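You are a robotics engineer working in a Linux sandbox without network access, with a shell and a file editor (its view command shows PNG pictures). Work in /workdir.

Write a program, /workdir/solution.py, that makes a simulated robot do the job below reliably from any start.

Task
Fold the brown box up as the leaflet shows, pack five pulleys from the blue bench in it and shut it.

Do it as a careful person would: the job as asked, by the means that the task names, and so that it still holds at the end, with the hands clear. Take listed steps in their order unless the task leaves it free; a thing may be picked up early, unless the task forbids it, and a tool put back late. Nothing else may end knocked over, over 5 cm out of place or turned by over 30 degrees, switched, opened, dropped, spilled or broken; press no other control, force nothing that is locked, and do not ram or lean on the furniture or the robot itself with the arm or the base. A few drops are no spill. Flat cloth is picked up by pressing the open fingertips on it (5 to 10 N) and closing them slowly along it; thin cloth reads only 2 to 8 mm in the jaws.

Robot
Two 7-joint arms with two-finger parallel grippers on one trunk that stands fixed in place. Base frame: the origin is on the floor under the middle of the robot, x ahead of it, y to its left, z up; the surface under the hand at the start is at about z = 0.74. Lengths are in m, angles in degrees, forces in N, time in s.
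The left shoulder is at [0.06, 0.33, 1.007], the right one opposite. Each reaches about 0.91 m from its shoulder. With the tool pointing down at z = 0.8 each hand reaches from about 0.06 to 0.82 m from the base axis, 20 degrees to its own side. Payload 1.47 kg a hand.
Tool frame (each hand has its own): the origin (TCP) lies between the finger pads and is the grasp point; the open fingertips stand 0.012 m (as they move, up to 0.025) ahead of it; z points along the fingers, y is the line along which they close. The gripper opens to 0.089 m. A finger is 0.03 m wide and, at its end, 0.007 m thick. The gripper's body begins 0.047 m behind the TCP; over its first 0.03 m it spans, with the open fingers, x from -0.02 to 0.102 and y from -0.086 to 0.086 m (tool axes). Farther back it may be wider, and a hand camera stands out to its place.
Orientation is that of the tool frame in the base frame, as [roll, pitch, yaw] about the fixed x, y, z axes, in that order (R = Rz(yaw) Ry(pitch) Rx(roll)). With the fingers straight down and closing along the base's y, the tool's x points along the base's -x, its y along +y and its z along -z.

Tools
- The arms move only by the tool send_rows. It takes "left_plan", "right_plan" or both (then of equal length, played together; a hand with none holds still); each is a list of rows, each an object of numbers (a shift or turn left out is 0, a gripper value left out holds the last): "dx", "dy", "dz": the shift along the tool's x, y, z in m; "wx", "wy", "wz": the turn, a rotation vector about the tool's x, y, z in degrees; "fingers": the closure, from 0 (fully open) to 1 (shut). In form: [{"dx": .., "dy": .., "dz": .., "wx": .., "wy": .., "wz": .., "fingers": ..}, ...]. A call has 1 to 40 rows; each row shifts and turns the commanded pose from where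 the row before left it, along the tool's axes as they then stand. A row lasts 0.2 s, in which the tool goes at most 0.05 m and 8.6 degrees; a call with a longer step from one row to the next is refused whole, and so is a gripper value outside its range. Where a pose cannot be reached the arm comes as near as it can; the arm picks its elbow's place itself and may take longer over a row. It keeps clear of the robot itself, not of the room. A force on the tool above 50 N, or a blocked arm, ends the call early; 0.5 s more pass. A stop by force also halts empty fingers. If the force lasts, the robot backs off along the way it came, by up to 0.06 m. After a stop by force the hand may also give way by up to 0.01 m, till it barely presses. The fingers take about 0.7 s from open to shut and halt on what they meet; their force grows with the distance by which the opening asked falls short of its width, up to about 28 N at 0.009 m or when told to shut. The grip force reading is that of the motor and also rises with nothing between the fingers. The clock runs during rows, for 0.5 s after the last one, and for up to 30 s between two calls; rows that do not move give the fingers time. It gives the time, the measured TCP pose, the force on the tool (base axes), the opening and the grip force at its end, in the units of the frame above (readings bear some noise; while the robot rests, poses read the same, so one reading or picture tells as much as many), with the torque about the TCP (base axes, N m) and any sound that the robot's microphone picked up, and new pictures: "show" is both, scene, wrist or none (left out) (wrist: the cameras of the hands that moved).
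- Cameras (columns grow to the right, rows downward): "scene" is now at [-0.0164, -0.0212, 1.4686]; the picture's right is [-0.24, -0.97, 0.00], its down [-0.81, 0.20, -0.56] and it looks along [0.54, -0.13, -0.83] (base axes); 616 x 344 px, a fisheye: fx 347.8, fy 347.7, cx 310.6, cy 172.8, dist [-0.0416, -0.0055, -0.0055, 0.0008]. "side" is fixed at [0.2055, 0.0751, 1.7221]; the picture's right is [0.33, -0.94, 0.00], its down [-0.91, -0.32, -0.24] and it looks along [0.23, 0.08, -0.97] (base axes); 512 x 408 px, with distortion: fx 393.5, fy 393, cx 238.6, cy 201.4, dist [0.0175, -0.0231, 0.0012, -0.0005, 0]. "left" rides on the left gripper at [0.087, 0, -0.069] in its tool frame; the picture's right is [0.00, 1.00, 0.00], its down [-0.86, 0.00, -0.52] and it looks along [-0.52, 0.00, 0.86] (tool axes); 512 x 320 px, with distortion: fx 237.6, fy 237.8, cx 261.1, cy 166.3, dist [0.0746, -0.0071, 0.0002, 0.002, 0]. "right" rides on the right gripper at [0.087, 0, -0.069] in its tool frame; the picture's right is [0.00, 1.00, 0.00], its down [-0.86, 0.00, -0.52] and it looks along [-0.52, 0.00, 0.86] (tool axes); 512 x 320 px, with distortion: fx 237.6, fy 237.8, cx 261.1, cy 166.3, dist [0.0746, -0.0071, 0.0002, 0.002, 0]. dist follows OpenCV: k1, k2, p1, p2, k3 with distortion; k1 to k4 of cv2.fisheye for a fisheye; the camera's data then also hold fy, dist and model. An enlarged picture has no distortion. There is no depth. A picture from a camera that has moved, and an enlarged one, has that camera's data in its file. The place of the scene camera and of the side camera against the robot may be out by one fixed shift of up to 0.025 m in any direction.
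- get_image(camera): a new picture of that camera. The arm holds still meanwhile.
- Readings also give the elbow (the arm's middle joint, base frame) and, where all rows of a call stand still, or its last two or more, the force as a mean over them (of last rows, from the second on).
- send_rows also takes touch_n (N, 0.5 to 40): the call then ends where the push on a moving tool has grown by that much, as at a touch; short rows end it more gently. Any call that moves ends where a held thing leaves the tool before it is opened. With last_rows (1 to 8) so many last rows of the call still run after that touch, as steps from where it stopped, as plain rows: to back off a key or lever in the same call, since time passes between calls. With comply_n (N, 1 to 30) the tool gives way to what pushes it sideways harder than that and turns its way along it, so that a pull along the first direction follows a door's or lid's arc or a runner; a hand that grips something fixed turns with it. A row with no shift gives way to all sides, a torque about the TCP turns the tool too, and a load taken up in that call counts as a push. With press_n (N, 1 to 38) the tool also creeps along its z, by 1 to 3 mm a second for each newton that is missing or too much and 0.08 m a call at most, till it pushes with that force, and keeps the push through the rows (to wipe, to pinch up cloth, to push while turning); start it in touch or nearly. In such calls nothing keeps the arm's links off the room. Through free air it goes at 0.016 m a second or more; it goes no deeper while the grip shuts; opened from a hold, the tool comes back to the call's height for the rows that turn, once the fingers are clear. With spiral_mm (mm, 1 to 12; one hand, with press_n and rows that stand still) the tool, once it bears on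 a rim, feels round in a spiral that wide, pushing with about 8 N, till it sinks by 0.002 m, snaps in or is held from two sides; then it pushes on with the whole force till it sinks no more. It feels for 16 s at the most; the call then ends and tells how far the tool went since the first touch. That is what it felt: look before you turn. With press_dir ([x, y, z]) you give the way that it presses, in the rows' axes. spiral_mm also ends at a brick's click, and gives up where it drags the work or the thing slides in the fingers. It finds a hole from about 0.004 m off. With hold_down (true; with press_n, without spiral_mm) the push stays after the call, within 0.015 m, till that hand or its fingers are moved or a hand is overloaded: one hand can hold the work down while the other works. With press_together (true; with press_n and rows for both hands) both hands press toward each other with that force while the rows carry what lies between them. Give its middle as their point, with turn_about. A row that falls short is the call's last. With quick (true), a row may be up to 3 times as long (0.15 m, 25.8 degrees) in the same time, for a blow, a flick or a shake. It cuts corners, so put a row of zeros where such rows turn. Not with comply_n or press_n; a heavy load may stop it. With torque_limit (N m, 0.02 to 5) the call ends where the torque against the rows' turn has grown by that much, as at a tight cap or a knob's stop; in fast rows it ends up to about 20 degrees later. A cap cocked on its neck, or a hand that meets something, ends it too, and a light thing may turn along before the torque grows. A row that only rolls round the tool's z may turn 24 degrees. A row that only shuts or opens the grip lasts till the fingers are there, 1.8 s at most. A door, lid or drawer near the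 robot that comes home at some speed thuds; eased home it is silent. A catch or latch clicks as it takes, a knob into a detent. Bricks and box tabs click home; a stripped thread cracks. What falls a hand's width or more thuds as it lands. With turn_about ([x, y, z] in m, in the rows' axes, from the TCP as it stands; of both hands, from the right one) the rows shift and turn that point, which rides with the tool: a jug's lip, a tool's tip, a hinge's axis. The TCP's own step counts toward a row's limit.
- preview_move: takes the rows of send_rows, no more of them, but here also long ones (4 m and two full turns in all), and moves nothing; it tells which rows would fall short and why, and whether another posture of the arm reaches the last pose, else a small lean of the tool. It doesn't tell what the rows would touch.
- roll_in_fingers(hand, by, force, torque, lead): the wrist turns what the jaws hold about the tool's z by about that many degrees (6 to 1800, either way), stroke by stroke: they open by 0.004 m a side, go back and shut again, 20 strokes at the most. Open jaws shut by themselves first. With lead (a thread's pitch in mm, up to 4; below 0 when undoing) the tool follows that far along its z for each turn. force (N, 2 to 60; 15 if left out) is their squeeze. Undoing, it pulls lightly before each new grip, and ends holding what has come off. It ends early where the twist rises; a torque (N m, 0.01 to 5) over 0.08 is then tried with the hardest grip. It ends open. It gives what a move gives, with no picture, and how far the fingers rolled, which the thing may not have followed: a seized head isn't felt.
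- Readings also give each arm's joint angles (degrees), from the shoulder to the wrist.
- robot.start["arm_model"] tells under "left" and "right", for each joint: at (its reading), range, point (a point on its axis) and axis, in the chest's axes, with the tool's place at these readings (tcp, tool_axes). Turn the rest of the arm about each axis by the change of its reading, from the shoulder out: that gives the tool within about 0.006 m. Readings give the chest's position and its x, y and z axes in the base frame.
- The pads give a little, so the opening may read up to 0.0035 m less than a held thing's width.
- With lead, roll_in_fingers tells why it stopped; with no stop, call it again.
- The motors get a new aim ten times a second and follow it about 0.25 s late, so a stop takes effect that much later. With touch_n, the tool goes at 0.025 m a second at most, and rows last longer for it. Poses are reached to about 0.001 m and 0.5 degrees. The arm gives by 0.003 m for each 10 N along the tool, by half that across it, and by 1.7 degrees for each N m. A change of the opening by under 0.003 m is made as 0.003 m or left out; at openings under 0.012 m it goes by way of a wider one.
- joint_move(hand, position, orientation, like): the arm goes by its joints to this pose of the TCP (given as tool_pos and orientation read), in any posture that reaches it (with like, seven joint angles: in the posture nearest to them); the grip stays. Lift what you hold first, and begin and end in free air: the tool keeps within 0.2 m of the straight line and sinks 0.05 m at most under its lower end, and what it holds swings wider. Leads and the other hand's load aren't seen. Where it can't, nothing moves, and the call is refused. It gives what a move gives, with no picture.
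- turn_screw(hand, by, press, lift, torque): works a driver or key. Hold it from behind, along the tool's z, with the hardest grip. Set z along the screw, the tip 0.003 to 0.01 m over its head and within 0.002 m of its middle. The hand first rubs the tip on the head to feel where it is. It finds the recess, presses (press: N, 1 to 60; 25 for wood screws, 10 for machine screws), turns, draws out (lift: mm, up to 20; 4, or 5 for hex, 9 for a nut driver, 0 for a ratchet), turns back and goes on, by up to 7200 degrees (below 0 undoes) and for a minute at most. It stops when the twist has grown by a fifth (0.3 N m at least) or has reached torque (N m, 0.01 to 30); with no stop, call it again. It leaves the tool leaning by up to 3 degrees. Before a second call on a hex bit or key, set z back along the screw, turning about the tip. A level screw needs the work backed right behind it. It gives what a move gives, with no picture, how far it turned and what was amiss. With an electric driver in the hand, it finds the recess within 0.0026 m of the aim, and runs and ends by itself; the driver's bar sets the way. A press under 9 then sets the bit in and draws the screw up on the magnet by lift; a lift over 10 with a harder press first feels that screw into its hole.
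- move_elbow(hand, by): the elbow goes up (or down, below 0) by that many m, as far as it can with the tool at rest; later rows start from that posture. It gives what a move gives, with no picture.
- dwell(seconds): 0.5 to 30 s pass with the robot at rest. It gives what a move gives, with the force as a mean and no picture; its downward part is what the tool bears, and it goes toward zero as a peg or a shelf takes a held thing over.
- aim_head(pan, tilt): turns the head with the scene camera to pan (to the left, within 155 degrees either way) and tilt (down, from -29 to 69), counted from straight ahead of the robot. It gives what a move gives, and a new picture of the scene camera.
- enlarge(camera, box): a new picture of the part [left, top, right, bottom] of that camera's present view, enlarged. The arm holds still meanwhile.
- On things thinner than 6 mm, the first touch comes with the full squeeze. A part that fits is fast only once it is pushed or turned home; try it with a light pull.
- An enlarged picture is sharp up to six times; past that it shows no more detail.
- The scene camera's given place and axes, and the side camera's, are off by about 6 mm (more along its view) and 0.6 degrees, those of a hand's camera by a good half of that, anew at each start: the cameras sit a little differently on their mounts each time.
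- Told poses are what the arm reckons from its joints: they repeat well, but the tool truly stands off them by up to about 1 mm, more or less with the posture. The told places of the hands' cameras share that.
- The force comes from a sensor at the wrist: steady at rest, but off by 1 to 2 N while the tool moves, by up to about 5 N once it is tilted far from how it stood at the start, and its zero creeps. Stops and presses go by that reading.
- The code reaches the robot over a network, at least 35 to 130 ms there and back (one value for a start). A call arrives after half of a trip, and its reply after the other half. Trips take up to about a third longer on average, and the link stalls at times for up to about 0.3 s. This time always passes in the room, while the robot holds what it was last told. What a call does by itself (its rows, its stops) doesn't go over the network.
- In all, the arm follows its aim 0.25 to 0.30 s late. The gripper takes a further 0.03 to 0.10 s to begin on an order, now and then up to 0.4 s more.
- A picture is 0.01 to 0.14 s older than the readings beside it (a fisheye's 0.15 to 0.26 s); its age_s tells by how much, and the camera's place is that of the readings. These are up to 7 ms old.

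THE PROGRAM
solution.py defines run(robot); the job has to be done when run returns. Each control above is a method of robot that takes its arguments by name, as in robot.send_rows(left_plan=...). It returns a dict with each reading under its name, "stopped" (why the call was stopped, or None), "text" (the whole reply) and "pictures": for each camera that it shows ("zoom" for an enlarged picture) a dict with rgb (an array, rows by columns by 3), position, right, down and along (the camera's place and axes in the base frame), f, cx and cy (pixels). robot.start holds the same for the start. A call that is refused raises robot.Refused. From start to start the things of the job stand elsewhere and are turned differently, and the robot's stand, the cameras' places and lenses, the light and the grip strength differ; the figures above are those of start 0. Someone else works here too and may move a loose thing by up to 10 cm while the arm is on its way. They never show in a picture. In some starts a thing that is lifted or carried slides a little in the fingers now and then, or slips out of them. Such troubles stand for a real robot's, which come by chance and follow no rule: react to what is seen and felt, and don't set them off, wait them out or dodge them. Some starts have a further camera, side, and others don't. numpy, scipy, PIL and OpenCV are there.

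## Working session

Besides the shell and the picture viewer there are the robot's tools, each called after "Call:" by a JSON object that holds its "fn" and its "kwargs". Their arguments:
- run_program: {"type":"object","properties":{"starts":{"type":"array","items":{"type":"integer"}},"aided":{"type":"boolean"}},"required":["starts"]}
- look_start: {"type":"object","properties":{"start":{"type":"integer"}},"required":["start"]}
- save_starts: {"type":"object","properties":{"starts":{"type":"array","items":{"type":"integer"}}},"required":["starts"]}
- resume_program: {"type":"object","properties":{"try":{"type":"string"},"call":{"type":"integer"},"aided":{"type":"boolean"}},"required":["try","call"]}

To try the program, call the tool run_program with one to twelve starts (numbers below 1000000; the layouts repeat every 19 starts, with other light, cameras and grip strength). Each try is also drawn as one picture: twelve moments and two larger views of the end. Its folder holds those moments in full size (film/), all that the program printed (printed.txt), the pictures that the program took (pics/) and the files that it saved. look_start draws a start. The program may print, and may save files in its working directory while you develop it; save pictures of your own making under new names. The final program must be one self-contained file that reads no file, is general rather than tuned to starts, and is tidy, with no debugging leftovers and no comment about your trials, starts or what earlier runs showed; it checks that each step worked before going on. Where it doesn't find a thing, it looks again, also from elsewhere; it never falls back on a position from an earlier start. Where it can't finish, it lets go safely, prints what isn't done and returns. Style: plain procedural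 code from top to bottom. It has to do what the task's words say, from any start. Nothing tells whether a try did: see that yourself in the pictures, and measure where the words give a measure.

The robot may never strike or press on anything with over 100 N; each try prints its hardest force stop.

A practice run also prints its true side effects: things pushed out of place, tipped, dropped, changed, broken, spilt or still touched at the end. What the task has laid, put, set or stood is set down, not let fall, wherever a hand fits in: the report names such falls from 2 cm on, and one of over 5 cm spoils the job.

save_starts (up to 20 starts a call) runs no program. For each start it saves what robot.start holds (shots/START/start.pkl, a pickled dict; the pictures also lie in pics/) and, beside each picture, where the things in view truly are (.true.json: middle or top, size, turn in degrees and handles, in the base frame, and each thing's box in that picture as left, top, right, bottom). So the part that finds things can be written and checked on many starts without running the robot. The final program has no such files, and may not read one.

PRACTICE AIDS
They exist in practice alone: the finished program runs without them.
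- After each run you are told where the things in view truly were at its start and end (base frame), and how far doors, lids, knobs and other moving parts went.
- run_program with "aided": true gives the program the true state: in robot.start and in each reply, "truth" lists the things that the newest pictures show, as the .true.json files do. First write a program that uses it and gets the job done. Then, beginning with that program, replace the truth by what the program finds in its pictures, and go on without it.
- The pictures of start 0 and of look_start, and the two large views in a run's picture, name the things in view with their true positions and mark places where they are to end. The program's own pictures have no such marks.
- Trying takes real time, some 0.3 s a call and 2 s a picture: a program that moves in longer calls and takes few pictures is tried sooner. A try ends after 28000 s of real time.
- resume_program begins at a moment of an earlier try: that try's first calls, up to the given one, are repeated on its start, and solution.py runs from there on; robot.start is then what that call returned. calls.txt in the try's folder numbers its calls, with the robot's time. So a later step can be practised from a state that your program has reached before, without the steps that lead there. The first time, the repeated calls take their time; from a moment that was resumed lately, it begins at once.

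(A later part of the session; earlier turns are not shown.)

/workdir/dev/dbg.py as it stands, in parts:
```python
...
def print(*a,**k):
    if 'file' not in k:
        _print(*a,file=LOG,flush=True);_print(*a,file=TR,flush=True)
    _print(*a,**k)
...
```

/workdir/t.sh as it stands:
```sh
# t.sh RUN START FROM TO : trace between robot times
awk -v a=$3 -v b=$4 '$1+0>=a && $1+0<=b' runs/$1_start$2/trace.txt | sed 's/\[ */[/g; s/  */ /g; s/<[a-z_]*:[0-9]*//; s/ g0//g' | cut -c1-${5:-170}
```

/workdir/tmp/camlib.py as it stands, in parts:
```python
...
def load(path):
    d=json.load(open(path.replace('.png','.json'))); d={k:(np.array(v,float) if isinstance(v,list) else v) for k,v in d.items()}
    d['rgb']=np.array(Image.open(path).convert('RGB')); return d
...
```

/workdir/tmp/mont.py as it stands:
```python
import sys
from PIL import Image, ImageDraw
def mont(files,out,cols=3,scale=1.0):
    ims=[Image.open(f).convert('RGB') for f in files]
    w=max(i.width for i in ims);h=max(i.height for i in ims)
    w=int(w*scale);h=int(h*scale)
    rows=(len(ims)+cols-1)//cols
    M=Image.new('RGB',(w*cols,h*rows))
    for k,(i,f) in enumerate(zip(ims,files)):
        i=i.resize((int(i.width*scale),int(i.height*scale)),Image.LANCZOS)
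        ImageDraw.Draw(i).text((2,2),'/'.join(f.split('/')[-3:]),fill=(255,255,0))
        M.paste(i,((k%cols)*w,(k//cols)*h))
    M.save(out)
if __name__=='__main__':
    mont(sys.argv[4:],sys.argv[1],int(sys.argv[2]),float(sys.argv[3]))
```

```bash
cd /workdir && for s in 0 4 9 17; do echo == $s; cut -c1-220 runs/049_start$s/log.txt | grep -v '^ ' | head -40; done
```

```text
== 0
found edge 0.2726 t16 box [485. 200.] 0.9 err [ 0.2 -0.6] -0.1
clear_the_way cpu0 bare0.000 t60 box [485. 202.] 0.8 err [ 0.4 -0.5] -0.2
drag_blank cpu0 bare0.000 t75 box [401. 181.] -0.3 err [ 0.4 -0.8] -0.3
calibrate_cameras cpu0 bare0.000 t84 box [401. 181.] -0.3 err [ 0.1 -0.7] -0.3
calibrated t84 box [400. 181.] -0.3 err [-0.8 -0.7] -0.3
score_far_side cpu0 bare0.000 t112 box [400. 181.] -0.4 err [-0.5  0.5] -0.4 fs=16
fold_side cpu1 bare0.000 t144 box [398. 181.] -0.2 err [-0.2 -0.7] -0.2 ns=82 nfe=-12 nbe=-11 fs=16
fold_side cpu0 bare0.000 t178 box [396. 175.] -0.3 err [-0.4 -0.4] -0.3 ns=81 fs=88/85 ffe=-11/-10 fbe=-10/-10
fold_back_ears cpu1 bare0.000 t218 box [397. 170.] -2.5 err [ 0.5 -0.6] 0.5 ns=66 nbe=96 fs=81 fbe=89/86
fold_front_ears cpu1 bare0.000 t267 box [396. 170.] -2.0 err [-0.7 -0.2] -0.0 ns=83 nfe=90 fs=84 ffe=85/88
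score_front_wall cpu1 bare0.000 t304 box [397. 173.] -2.0 err [-0.1  0.1] -0.0 fw=19/20 ns=85 nfe=90/84 fs=83
roll_front_wall cpu0 bare0.000 t352 box [397. 175.] -1.5 err [-0.   0.3] 0.5 fw=88/90 wt=90/80 iw=90/99
seat_tabs cpu0 bare0.000 t362 box [392. 168.] -1.5 err [-0.6 -0.4] 0.5
slide_box cpu0 bare0.000 t377 box [393. 110.] -2.1 err [-0.7 -0.3] -0.1
score_back_wall: right hand out of reach, approached as far as the arm can: row 10 (row 10: the arm would meet the other arm; short by 0.007 m and 3.0 degrees)
score_back_wall cpu0 bare0.000 t402 box [395. 145.] -2.9 err [-0.5 -1.4] 0.1 bw=14/15 nbe=96/89
score_back_wall: right hand out of reach, approached as far as the arm can: row 10 (row 10: the arm would meet the other arm; short by 0.014 m and 5.0 degrees)
score_back_wall cpu1 bare0.000 t427 box [386. 192.] -2.6 err [-0.7 -0.9] 0.4 bw=15/16 nbe=96/89
score_back_wall: right hand out of reach, approached as far as the arm can: row 9 (row 9: the arm would meet the other arm; short by 0.006 m and 2.0 degrees)
score_back_wall cpu1 bare0.000 t454 box [375. 234.] -2.1 err [-0.7 -0.6] -0.1 bw=14/14 nbe=96/89
Traceback (most recent call last):
<run_path>.Failed: score_back_wall did not work
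END Failed('score_back_wall did not work')
== 4
found edge 0.2181 t15 box [422. 209.] -0.8 err [-1.   0.8] 0.2
clear_the_way cpu0 bare0.000 t58 box [423. 209.] -0.8 err [-0.8  0.7] 0.2
drag_blank cpu0 bare0.000 t73 box [345. 180.] -0.4 err [-1.6  0.3] 0.6
calibrate_cameras cpu0 bare0.000 t81 box [345. 180.] -0.5 err [-1.7  0.6] 0.5
calibrated t81 box [347. 180.] -0.7 err [0.4 0.3] 0.3
score_far_side cpu0 bare0.000 t108 box [342. 181.] 0.0 err [1.3 1.5] 0.0 fs=16
fold_side cpu1 bare0.000 t139 box [341. 181.] 0.1 err [0.6 1.2] 0.1 ns=70 nfe=-15 nbe=-14 fs=16
fold_side cpu1 bare0.000 t170 box [340. 181.] 0.1 err [1.2 1.1] 0.1 ns=89 nfe=-25 nbe=-25 fs=16
fold_side cpu1 bare0.000 t202 box [338. 175.] 0.0 err [1.4 0.8] 0.0 ns=88 fs=88 ffe=-12/-11 fbe=-12/-11
fold_back_ears cpu1 bare0.000 t241 box [353. 164.] -11.7 err [ 1.2 -0.2] 0.3 ns=91 nbe=1/2 fs=81 fbe=88/87
fold_back_ears cpu1 bare0.000 t277 box [350. 161.] -11.9 err [ 0.8 -0.7] 0.1 ns=89 nbe=86 fs=80 fbe=92/90
fold_front_ears cpu0 bare0.000 t323 box [350. 162.] -10.9 err [ 1.6 -0.2] 0.1 ns=93 nfe=84 fs=87 ffe=84/87
score_front_wall cpu0 bare0.000 t360 box [352. 164.] -11.1 err [ 1.3 -0.9] -0.1 fw=21/20 ns=91 fs=87
roll_front_wall cpu0 bare0.000 t405 box [353. 165.] -11.5 err [ 1.1 -0.1] -0.5 fw=89/90 wt=90/80 iw=90/99
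seat_tabs cpu0 bare0.000 t415 box [351. 156.] -11.7 err [ 1.2 -0.3] 0.3
slide_box cpu0 bare0.000 t429 box [350. 108.] -10.7 err [ 0.5 -0.8] 0.3
score_back_wall cpu0 bare0.000 t465 box [351. 109.] -10.9 err [ 0.8 -1. ] 0.1 bw=17/19
raise_lid cpu0 bare0.000 t546 box [351. 106.] -11.1 err [ 1.5 -0.1] -0.1 bw=9 fl=40/38 nwg=50/51 fwg=54/51
crease_lid cpu0 bare0.000 t604 box [349. 100.] -10.9 err [ 1.  -0.5] 0.1 bw=9 fl=60/59 nwg=84/81 fwg=96/93
pack_and_shut cpu0 bare0.000 t605 box [349. 100.] -11.0 err [ 0.8 -0.3] 0.0
pack_and_shut cpu0 bare0.000 t674 box [349. 100.] -11.0 err [ 0.8 -0.4] 0.0
shut_lid: stopped in row 3 (left hand): the force on the tool passed its limit at 50 N (the readings are from after the stop); the commanded pose is now the measured one
shut_lid cpu1 bare0.237 t698 box [357.  97.] -11.8 err [17.3 76.4] 1.2 bw=-14 lid=21/16 fl=88/60
shut_lid: stopped in row 19 (left hand): the force on the tool passed its limit at 61 N (the readings are from after the stop); the commanded pose is now the measured one
shut_lid cpu1 bare0.113 t721 box [355.  51.] -12.2 err [ 9.5 37.3] -0.2 bw=74 lid=-91/49 fl=88/65
shut_lid: stopped in row 18 (left hand): the force on the tool passed its limit at 63 N (the readings are from after the stop); the commanded pose is now the measured one
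shut_lid cpu1 bare0.214 t744 box [364.  41.] -11.4 err [11.1 47.7] 0.6 bw=-1 lid=-11/49 fl=88/65
Traceback (most recent call last):
<run_path>.Failed: shut_lid did not work
END Failed('shut_lid did not work')
== 9
found edge 0.3220 t16 box [492. 333.] -33.3 err [-1.4  0.5] -0.3
clear_the_way cpu0 bare0.000 t59 box [492. 333.] -33.3 err [-1.5  0.2] -0.3
drag_blank cpu0 bare0.000 t75 box [442. 190.] -7.2 err [-1.7  1.4] -0.2
calibrate_cameras cpu0 bare0.000 t83 box [442. 190.] -7.2 err [-1.5  1.2] -0.2
calibrated t83 box [444. 188.] -7.1 err [ 0.3 -0.5] -0.1
drag_blank cpu0 bare0.000 t97 box [450. 180.] -2.3 err [ 1.1 -0.6] -0.3
score_far_side cpu0 bare0.000 t125 box [451. 186.] -4.3 err [1.  0.3] -0.3 fs=17
fold_side cpu1 bare0.000 t156 box [448. 187.] -4.0 err [0.5 0.1] 0.0 ns=85 nfe=-12 nbe=-13 fs=16
fold_side cpu0 bare0.000 t189 box [446. 182.] -3.9 err [1.1 0.3] 0.1 ns=84 fs=84 ffe=-9/-9 fbe=-9/-9
fold_back_ears cpu1 bare0.000 t229 box [451. 174.] -9.0 err [ 1.2 -0.6] -0.0 ns=65 nbe=104 fs=80/80 fbe=89/86
fold_front_ears cpu1 bare0.000 t278 box [448. 175.] -8.5 err [ 0.6 -0.8] 0.5 ns=88 nfe=95 fs=86 ffe=81/87
score_front_wall cpu0 bare0.000 t317 box [450. 179.] -8.6 err [1.7 0.3] 0.4 fw=18/20 ns=88 fs=86
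roll_front_wall cpu0 bare0.000 t372 box [452. 180.] -8.6 err [ 1.1 -0.7] 0.4 fw=87/90 wt=90/70 iw=90/109
seat_tabs cpu0 bare0.000 t382 box [452. 181.] -8.5 err [ 0.8 -1. ] 0.5 wt=90/70 iw=90/108
slide_box cpu0 bare0.000 t396 box [452. 110.] -8.1 err [ 1.2 -0.8] -0.1 wt=90/70 iw=90/108
score_back_wall: right hand out of reach, approached as far as the arm can: row 10 (row 10: the arm would meet the other arm; short by 0.009 m and 4.0 degrees)
score_back_wall cpu0 bare0.000 t422 box [457. 141.] -8.8 err [ 0.7 -1. ] 0.2 wt=90/70 bw=15/16 nbe=104/97
score_back_wall: the fingers met the card's edge
score_back_wall cpu0 bare0.008 t440 box [447. 121.] -10.8 err [ -3.3 -26.2] 0.2 fw=90/52 wt=90/54 iw=90/61 bw=6/7
score_back_wall: the fingers met the card's edge
score_back_wall cpu0 bare0.015 t461 box [445. 129.] -9.5 err [ -3. -25.] 0.5 fw=90/50 wt=90/55 iw=90/63 bw=8/2 nbe=104/97
Traceback (most recent call last):
<run_path>.Failed: score_back_wall did not work
END Failed('score_back_wall did not work')
== 17
found edge 0.3700 t14 box [575. 322.] -22.6 err [-1.1 -1.6] -1.6
clear_the_way cpu0 bare0.000 t59 box [576. 322.] -22.6 err [-1.  -1.4] -1.6
drag_blank cpu0 bare0.000 t76 box [493. 190.] -5.1 err [-2.1 -0.3] -1.1
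calibrate_cameras cpu0 bare0.000 t84 box [494. 190.] -5.0 err [-1.8 -0.5] -1.0
calibrated t84 box [497. 190.] -3.9 err [ 1.  -0.5] 0.1
score_far_side cpu0 bare0.000 t113 box [497. 191.] -4.1 err [0.9 0. ] -0.1 fs=15
fold_side cpu1 bare0.000 t146 box [495. 191.] -3.7 err [ 0.3 -0.2] 0.3 ns=106 nfe=-16 nbe=-16 fs=15
fold_side cpu1 bare0.000 t180 box [492. 187.] -3.5 err [ 1.4 -0.9] 0.5 ns=83 fs=85 ffe=-8/-9 fbe=-9/-9
fold_back_ears cpu0 bare0.000 t222 box [492. 182.] -5.1 err [ 1.5 -0.7] -0.1 ns=81 nbe=96 fs=80 fbe=91/88
fold_front_ears cpu0 bare0.000 t271 box [491. 182.] -4.3 err [ 0.8 -0.9] -0.3 ns=87 nfe=82 fs=85 ffe=88/87
score_front_wall cpu1 bare0.000 t307 box [493. 185.] -4.4 err [1.4 0.6] -0.4 fw=18/20 ns=91 fs=86
roll_front_wall cpu0 bare0.000 t357 box [495. 186.] -4.7 err [ 1.6 -0.1] 0.3 fw=87/90 wt=90/80 iw=90/99
seat_tabs cpu0 bare0.000 t368 box [489. 179.] -4.7 err [ 0.8 -0.5] 0.3
slide_box cpu0 bare0.000 t383 box [490. 110.] -4.6 err [ 1.  -0.4] 0.4
score_back_wall: right hand out of reach, approached as far as the arm can: row 10 (row 10: the arm would meet the other arm; short by 0.004 m and 1.0 degrees)
score_back_wall cpu0 bare0.000 t408 box [493. 142.] -5.6 err [ 1.2 -1. ] 0.4 bw=17/18
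score_back_wall: the fingers met the card's edge
score_back_wall cpu0 bare0.000 t426 box [486. 146.] -7.4 err [ 0.7 -1.1] -0.4 bw=8/9
score_back_wall: right hand out of reach, approached as far as the arm can: row 10 (row 10: the arm is stretched; short by 0.008 m and 3.0 degrees)
Traceback (most recent call last):
<run_path>.Failed: right hand out of reach, approached as far as the arm can: row 10 (row 10: the arm is stretched; short by 0.008 m and 3.0 degrees)

During handling of the above exception, another exception occurred:

Traceback (most recent call last):
<run_path>.Failed: right hand out of reach, approached as far as the arm can: row 1 (row 1: the arm is stretched; short by 0.01 m and 0.0 degrees)
END Failed('right hand out of reach, approached as far as the arm can: row 1 (row 1: the arm is stretched; short by 0.01 m and 0.0 degrees)')
```

```bash
cd /workdir && sh t.sh 049 9 345 368 150; echo; sh t.sh 049 17 335 352 150; python - <<'E'
import json,glob
for s in range(19):
    f=glob.glob(f'shots/{s}/pics/*scene*.true.json')
    T=json.load(open(f[0]))
    T=T if isinstance(T,list) else T.get('things',T)
    L=[t for t in T if 'leaf' in t['name']]
    print(s,[(t['name'],t.get('centre'),t.get('size'),t.get('yaw')) for t in L], sorted(set(t['name'] for t in T if 'box' not in t['name'])), len(glob.glob(f'shots/{s}/pics/*side*png')))
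E
```

```text
345.1 roll_front_wall:833 l [-25.3 -56.6 40.3] F[-3.1 1. 3.4] r [25.5 -65.4 55.7] F[-0.2 -0. -1.1] 
347.5 roll_front_wall:834 l [-25. -57. 39.7] F[-2.5 1. 2.4] r [-24.4 -122.5 25.3] F[-0.1 0.1 -1. ] 
349.2 roll_front_wall:835 l [-24.6 -55.5 39.4] F[-2. 2.6 1.2] r [-24.2 -103.2 24.1] F[0.2 -3.7 -1.7] 
352.0 roll_front_wall:836 l [-24.2 -76.3 17. ] F[-3.4 9.6 4.5] r [-23.9 -104.4 24.1] F[-0. -7.2 -0.3] 
353.1 roll_front_wall:839 l [-24.2 -76.4 16.9] F[-2.5 12. 2.5] r [-23.7 -104.4 24.1] F[-1.4 -11.9 3.3] 
354.1 roll_front_wall:839 l [-24.1 -76.5 16.9] F[-3.3 15.2 0.9] r [-23.6 -104.3 24.1] F[-2. -16.9 6.7] 
355.2 roll_front_wall:839 l [-23.8 -76.4 17. ] F[-3.5 19.3 -0.9] r [-23.5 -103.3 24.1] F[-2.4 -21.3 10.1] 
356.2 roll_front_wall:839 l [-23. -78.2 17.8] F[-1.5 19.4 -1. ] r [-22.1 -102.2 23.7] F[-2.4 -22.5 9.8] 
357.3 roll_front_wall:839 l [-23. -80.4 18.4] F[-2. 20.4 -1.2] r [-21.9 -100. 22. ] F[-1.7 -21.5 9.2] 
358.4 roll_front_wall:845 l [-23. -80.7 18.4] F[-4.2 21.5 3.2] r [-21.9 -100. 22. ] F[-1.4 -22.9 8.6] 
359.4 roll_front_wall:845 l [-22.9 -80.8 18.4] F[-5.2 21. 7.6] r [-21.9 -100. 22.1] F[-0.9 -21.8 6.7] 
360.4 roll_front_wall:845 l [-22.9 -80.9 18.3] F[-6.4 21.2 10.3] r [-21.9 -100.1 22.1] F[-0.5 -20.6 4.2] 
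361.5 roll_front_wall:845 l [-22.6 -81. 17.2] F[-5.4 21.6 12.6] r [-21.9 -100.1 22. ] F[-0.2 -19.8 2.2] 
362.6 roll_front_wall:845 l [-22.1 -80.6 14.9] F[-4.9 21.1 12.2] r [-21.9 -100.1 22.1] F[0.2 -18.8 0.2] 
363.7 roll_front_wall:845 l [-21.8 -80.7 13.8] F[-4.9 21. 11.4] r [-21.9 -100.2 22.1] F[0.6 -18.1 -2.3] 
364.8 roll_front_wall:845 l [-21.5 -80.8 11.6] F[-3.8 21.2 12.2] r [-21.9 -100.2 22.1] F[0.6 -17.7 -1.7] 
365.8 roll_front_wall:845 l [-21.2 -81. 9.4] F[-3.8 21. 12.1] r [-21.9 -100.4 22.1] F[1. -17.4 -3.6] 

335.6 roll_front_wall:834 l [-24.3 -55.6 39.2] F[-0.6 -0.4 1.6] r [-24.9 -123.1 24. ] F[0.1 0.1 0.4] 
337.3 roll_front_wall:835 l [-23.8 -54. 38.7] F[-0.5 1.7 0.9] r [-24.7 -104.1 22.9] F[-0.2 -3.9 -0.2] 
340.2 roll_front_wall:836 l [-23.1 -75.3 15.2] F[-0.6 6.1 0.6] r [-24. -105.1 23.1] F[0.1 -5.6 0.6] 
341.3 roll_front_wall:839 l [-22.7 -75.4 15.3] F[0.6 8. -0.6] r [-23.6 -105.1 23.1] F[-1.2 -9.8 3.5] 
342.4 roll_front_wall:839 l [-22.5 -75.3 15.3] F[0.9 12. -2.7] r [-23. -104.6 22.8] F[-2.1 -13.8 6.4] 
343.4 roll_front_wall:839 l [-21.7 -75.7 15.7] F[0.8 14.9 -2.7] r [-21.7 -103.8 22.8] F[-2.3 -16.9 7.4] 
344.5 roll_front_wall:839 l [-21.6 -77.3 16.5] F[1. 15.3 -3.1] r [-21.4 -102.1 22.7] F[-2.4 -19.1 9.8] 
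345.6 roll_front_wall:839 l [-21.6 -78.8 17.4] F[1.8 16.8 -3.9] r [-21.3 -100.5 21.4] F[-1.6 -19. 8.7] 
346.7 roll_front_wall:839 l [-22.1 -80.2 17.8] F[0.6 17.9 -3.9] r [-21.3 -99.6 21. ] F[-3. -20.5 9.9] 
347.8 roll_front_wall:845 l [-22.2 -80.2 17.8] F[-1.5 19.1 0.1] r [-21.2 -99.6 20.9] F[-2.8 -20.6 9.8] 
348.9 roll_front_wall:845 l [-22. -80.2 17.5] F[-3.4 19.5 4. ] r [-21.3 -99.6 20.8] F[-1.4 -19.3 8. ] 
349.9 roll_front_wall:845 l [-21.8 -80.4 16.8] F[-4.1 19.9 5.9] r [-21.3 -99.7 20.9] F[-1.2 -20. 6.6] 
351.0 roll_front_wall:845 l [-21.7 -80.5 16.6] F[-5.5 19.9 9.4] r [-21.2 -99.7 20.9] F[-0.3 -19.3 4.7] heard: click, click 
0 [] ['pulley'] 1
1 [] ['pulley'] 1
2 [] ['pulley'] 1
3 [] ['pulley'] 1
4 [] ['pulley'] 1
5 [] ['pulley'] 1
6 [] ['pulley'] 1
7 [] ['pulley'] 1
8 [] ['pulley'] 1
9 [] ['pulley'] 1
10 [] ['pulley'] 1
11 [] ['pulley'] 1
12 [] ['pulley'] 1
13 [] ['pulley'] 1
14 [] ['pulley'] 1
15 [] ['pulley'] 1
16 [] ['pulley'] 1
17 [] ['pulley'] 1
18 [] ['pulley'] 1
```

```bash
cd /workdir && sh t.sh 049 9 366 397 150; echo; sh t.sh 049 17 352 369 150; echo; sh t.sh 049 0 336 362 150; grep -n -i "tab\|slot" runs/049_start9/*.txt | grep -v trace | cut -c1-300 | head
```

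```text
368.5 roll_front_wall:846 l [-25.9 -49.5 16.7] F[-2.1 -0.2 -1.5] r [-24.7 -130.6 27.4] F[-0.1 -0. -1.1] 
371.9 watch:520 l [50.8 230. 255.1] F[0.2 0.6 -0.7] r [114.6 -185.1 256.2] F[-0.6 -0.1 -0.5] 
374.2 pin:544 l [49.6 228.8 255.1] F[0.3 0.3 -0.9] r [0.6 -91.9 125.8] F[0. -0.2 0. ] 
376.2 pin:547 l [49.7 228.8 255.1] F[0.4 0.6 -0.9] r [0.4 -91. 56. ] F[-0.6 0.1 -0.2] 
378.0 press:214 l [49.4 228.4 255.8] F[0.2 0.5 -0.5] r [1.3 -87.2 52.1] F[-5.1 -10.7 34.5] 
378.9 pin:549 l [49.6 228.8 255.4] F[0.3 0.7 -0.8] r [1.2 -89.1 52.2] F[2.4 2.8 29.1] 
379.9 press:214 l [49.4 228.6 255.6] F[0.3 0.7 -0.7] r [1.2 -89. 52.1] F[1.4 1. 33.6] 
382.2 watch:520 l [52.4 230.6 256.4] F[0.1 0.6 -0.8] r [113.3 -187.3 244.7] F[-1.2 0. -0.8] 
385.6 pin:544 l [52.6 228.5 256.5] F[0.6 1. -0.9] r [-0.2 27.4 79.5] F[-0.2 0.4 -0.3] 
386.8 pin:547 l [52.6 228.4 256.5] F[0.4 0.5 -0.6] r [0.7 27.6 8.9] F[-0.2 -0.1 0. ] 
388.6 press:214 l [52.5 228.3 256.7] F[0.4 0.8 -1.1] r [0.8 28.5 6.5] F[-1.3 -2.9 10.9] 
389.5 pin:549 l [52.5 228.5 256.6] F[0.3 0.8 -1. ] r [0.7 28.4 6.7] F[0.7 2.1 9. ] 
390.6 press:214 l [52.5 228.5 256.6] F[0.5 0.6 -0.9] r [0.7 28.4 6.7] F[0.6 2. 9.3] 
392.8 slide_box:857 l [52.4 228.5 256.6] F[0.4 0.6 -0.5] r [11.6 -55.3 6.9] F[-0.4 3.8 8.6] 
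396.4 watch:520 l [53.7 229.8 256.4] F[0.4 0.7 -0.8] r [113.6 -186.3 252.8] F[-1.4 -0.3 -1.1] 

353.7 roll_front_wall:846 l [-25.1 -50.4 23.4] F[-0.5 -1.3 -1.5] r [-25.5 -129.5 22.2] F[-0. 0.3 0.3] 
357.2 watch:520 l [57.1 226.2 252.8] F[-0.2 -0.5 0.2] r [88.2 -192.6 254.9] F[-0.3 0.2 -0.3] 
359.6 pin:544 l [54.3 224.9 252.7] F[-0.4 -0.4 -0.1] r [0. -92.1 125.6] F[-0.2 -0.1 -0.2] 
361.6 pin:547 l [54.3 224.6 252.7] F[-0.5 -0.2 0.2] r [1.2 -92. 56.9] F[0. -0.2 -0.1] 
363.5 press:214 l [53.6 224.4 253.1] F[-0.3 -0.1 0. ] r [2.5 -88.5 50.7] F[-6.1 -9.7 32.2] 
364.4 pin:549 l [53.9 224.7 252.8] F[-0.5 -0.1 0. ] r [2.7 -89.6 50.8] F[4.1 3.2 26.6] 
365.5 press:214 l [53.7 224.5 253. ] F[-0.4 -0.3 0.1] r [2.6 -89.4 50.6] F[1.4 -0.1 33.4] 
367.5 watch:520 l [53.1 224.6 256.3] F[-0.2 -0.4 -0.1] r [83.5 -197.3 243.3] F[-0.2 0.3 0.1] 

337.0 roll_front_wall:839 l [-23.8 -76.6 15.3] F[-0.2 10.4 2.4] r [-23.5 -105.4 23.8] F[-1.4 -8.9 3.5] 
338.0 roll_front_wall:839 l [-23.4 -76.7 15.1] F[0.6 13.7 0.7] r [-22.7 -105.4 23.3] F[-3. -13. 6.3] 
339.1 roll_front_wall:839 l [-23. -77.5 15.1] F[0.9 16.6 -0.8] r [-22.5 -105.2 22.9] F[-3.4 -17.2 9. ] 
340.1 roll_front_wall:839 l [-23.2 -79.6 16. ] F[0.1 18.2 0.5] r [-22.2 -104.3 22.1] F[-3.5 -18.7 10.4] 
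341.2 roll_front_wall:839 l [-23.1 -81.4 16.8] F[1. 19. 0.1] r [-21.5 -103.3 21. ] F[-3.3 -20.8 10.2] 
342.2 roll_front_wall:839 l [-23.2 -83.1 16.9] F[1.6 19.9 -2.2] r [-21. -102. 20.2] F[-2.8 -21.2 10.3] 
343.3 roll_front_wall:845 l [-23.3 -83.4 16.6] F[-1.4 21.7 2.5] r [-21. -101.6 20.1] F[-2.7 -20.6 9.6] 
344.3 roll_front_wall:845 l [-23.1 -83.4 16.5] F[-2.4 20.9 6.1] r [-21. -101.8 20.1] F[-1.4 -19.7 5.7] 
345.4 roll_front_wall:845 l [-23.1 -83.3 16.1] F[-3.4 21.6 8.7] r [-21. -101.8 20.1] F[-1.3 -19.8 5.8] heard: click, click 
348.1 roll_front_wall:846 l [-25. -50.4 25.7] F[-0.2 -0.1 -0.5] r [-23.8 -130.7 21.9] F[-0.1 -0.1 0.7] 
351.6 watch:520 l [77.8 222.9 255.5] F[-0.4 0.4 0.6] r [91.7 -196.1 255.6] F[0.7 0.1 -0.6] 
353.8 pin:544 l [79.7 219.6 254.7] F[-0. 0.2 0.7] r [1.6 -92.4 126.1] F[0.8 0.3 0.3] 
355.8 pin:547 l [79.7 219.8 254.8] F[-0.2 0.1 0.5] r [-0.5 -91.7 56.7] F[0.5 0.3 -0.1] 
357.6 press:214 l [79.5 219.2 255.3] F[-0. 0.2 0.7] r [1.5 -87.6 50.5] F[-8. -8.4 32.4] 
358.5 pin:549 l [79.9 219.6 255. ] F[-0.3 0.2 0.4] r [1.5 -88.5 50.7] F[4.1 3. 25.5] 
359.5 press:214 l [79.7 219.4 255.2] F[-0.2 0.2 0.5] r [1.5 -88.4 50.6] F[2. 0.3 33.1] 
361.8 watch:520 l [80.9 221.8 255.9] F[-0.1 0.4 0.4] r [87. -201.4 244.7] F[0.4 0.3 -0.2] 
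runs/049_start9/log.txt:14:seat_tabs cpu0 bare0.000 t382 box [452. 181.] -8.5 err [ 0.8 -1. ] 0.5 wt=90/70 iw=90/108
```

```bash
cd /workdir && python tmp/mont.py tmp/a.png 3 0.9 shots/4/pics/*scene*.png shots/12/pics/*scene*.png shots/16/pics/*scene*.png shots/4/pics/*side*.png shots/12/pics/*side*.png shots/16/pics/*side*.png; ls tmp | head -80
```

```text
a.png
c1.py
camlib.py
k1.py
m.png
m2.png
mont.py
o1.py
o2.py
o3.py
pul.py
v0.py
v1.py
v2.py
```

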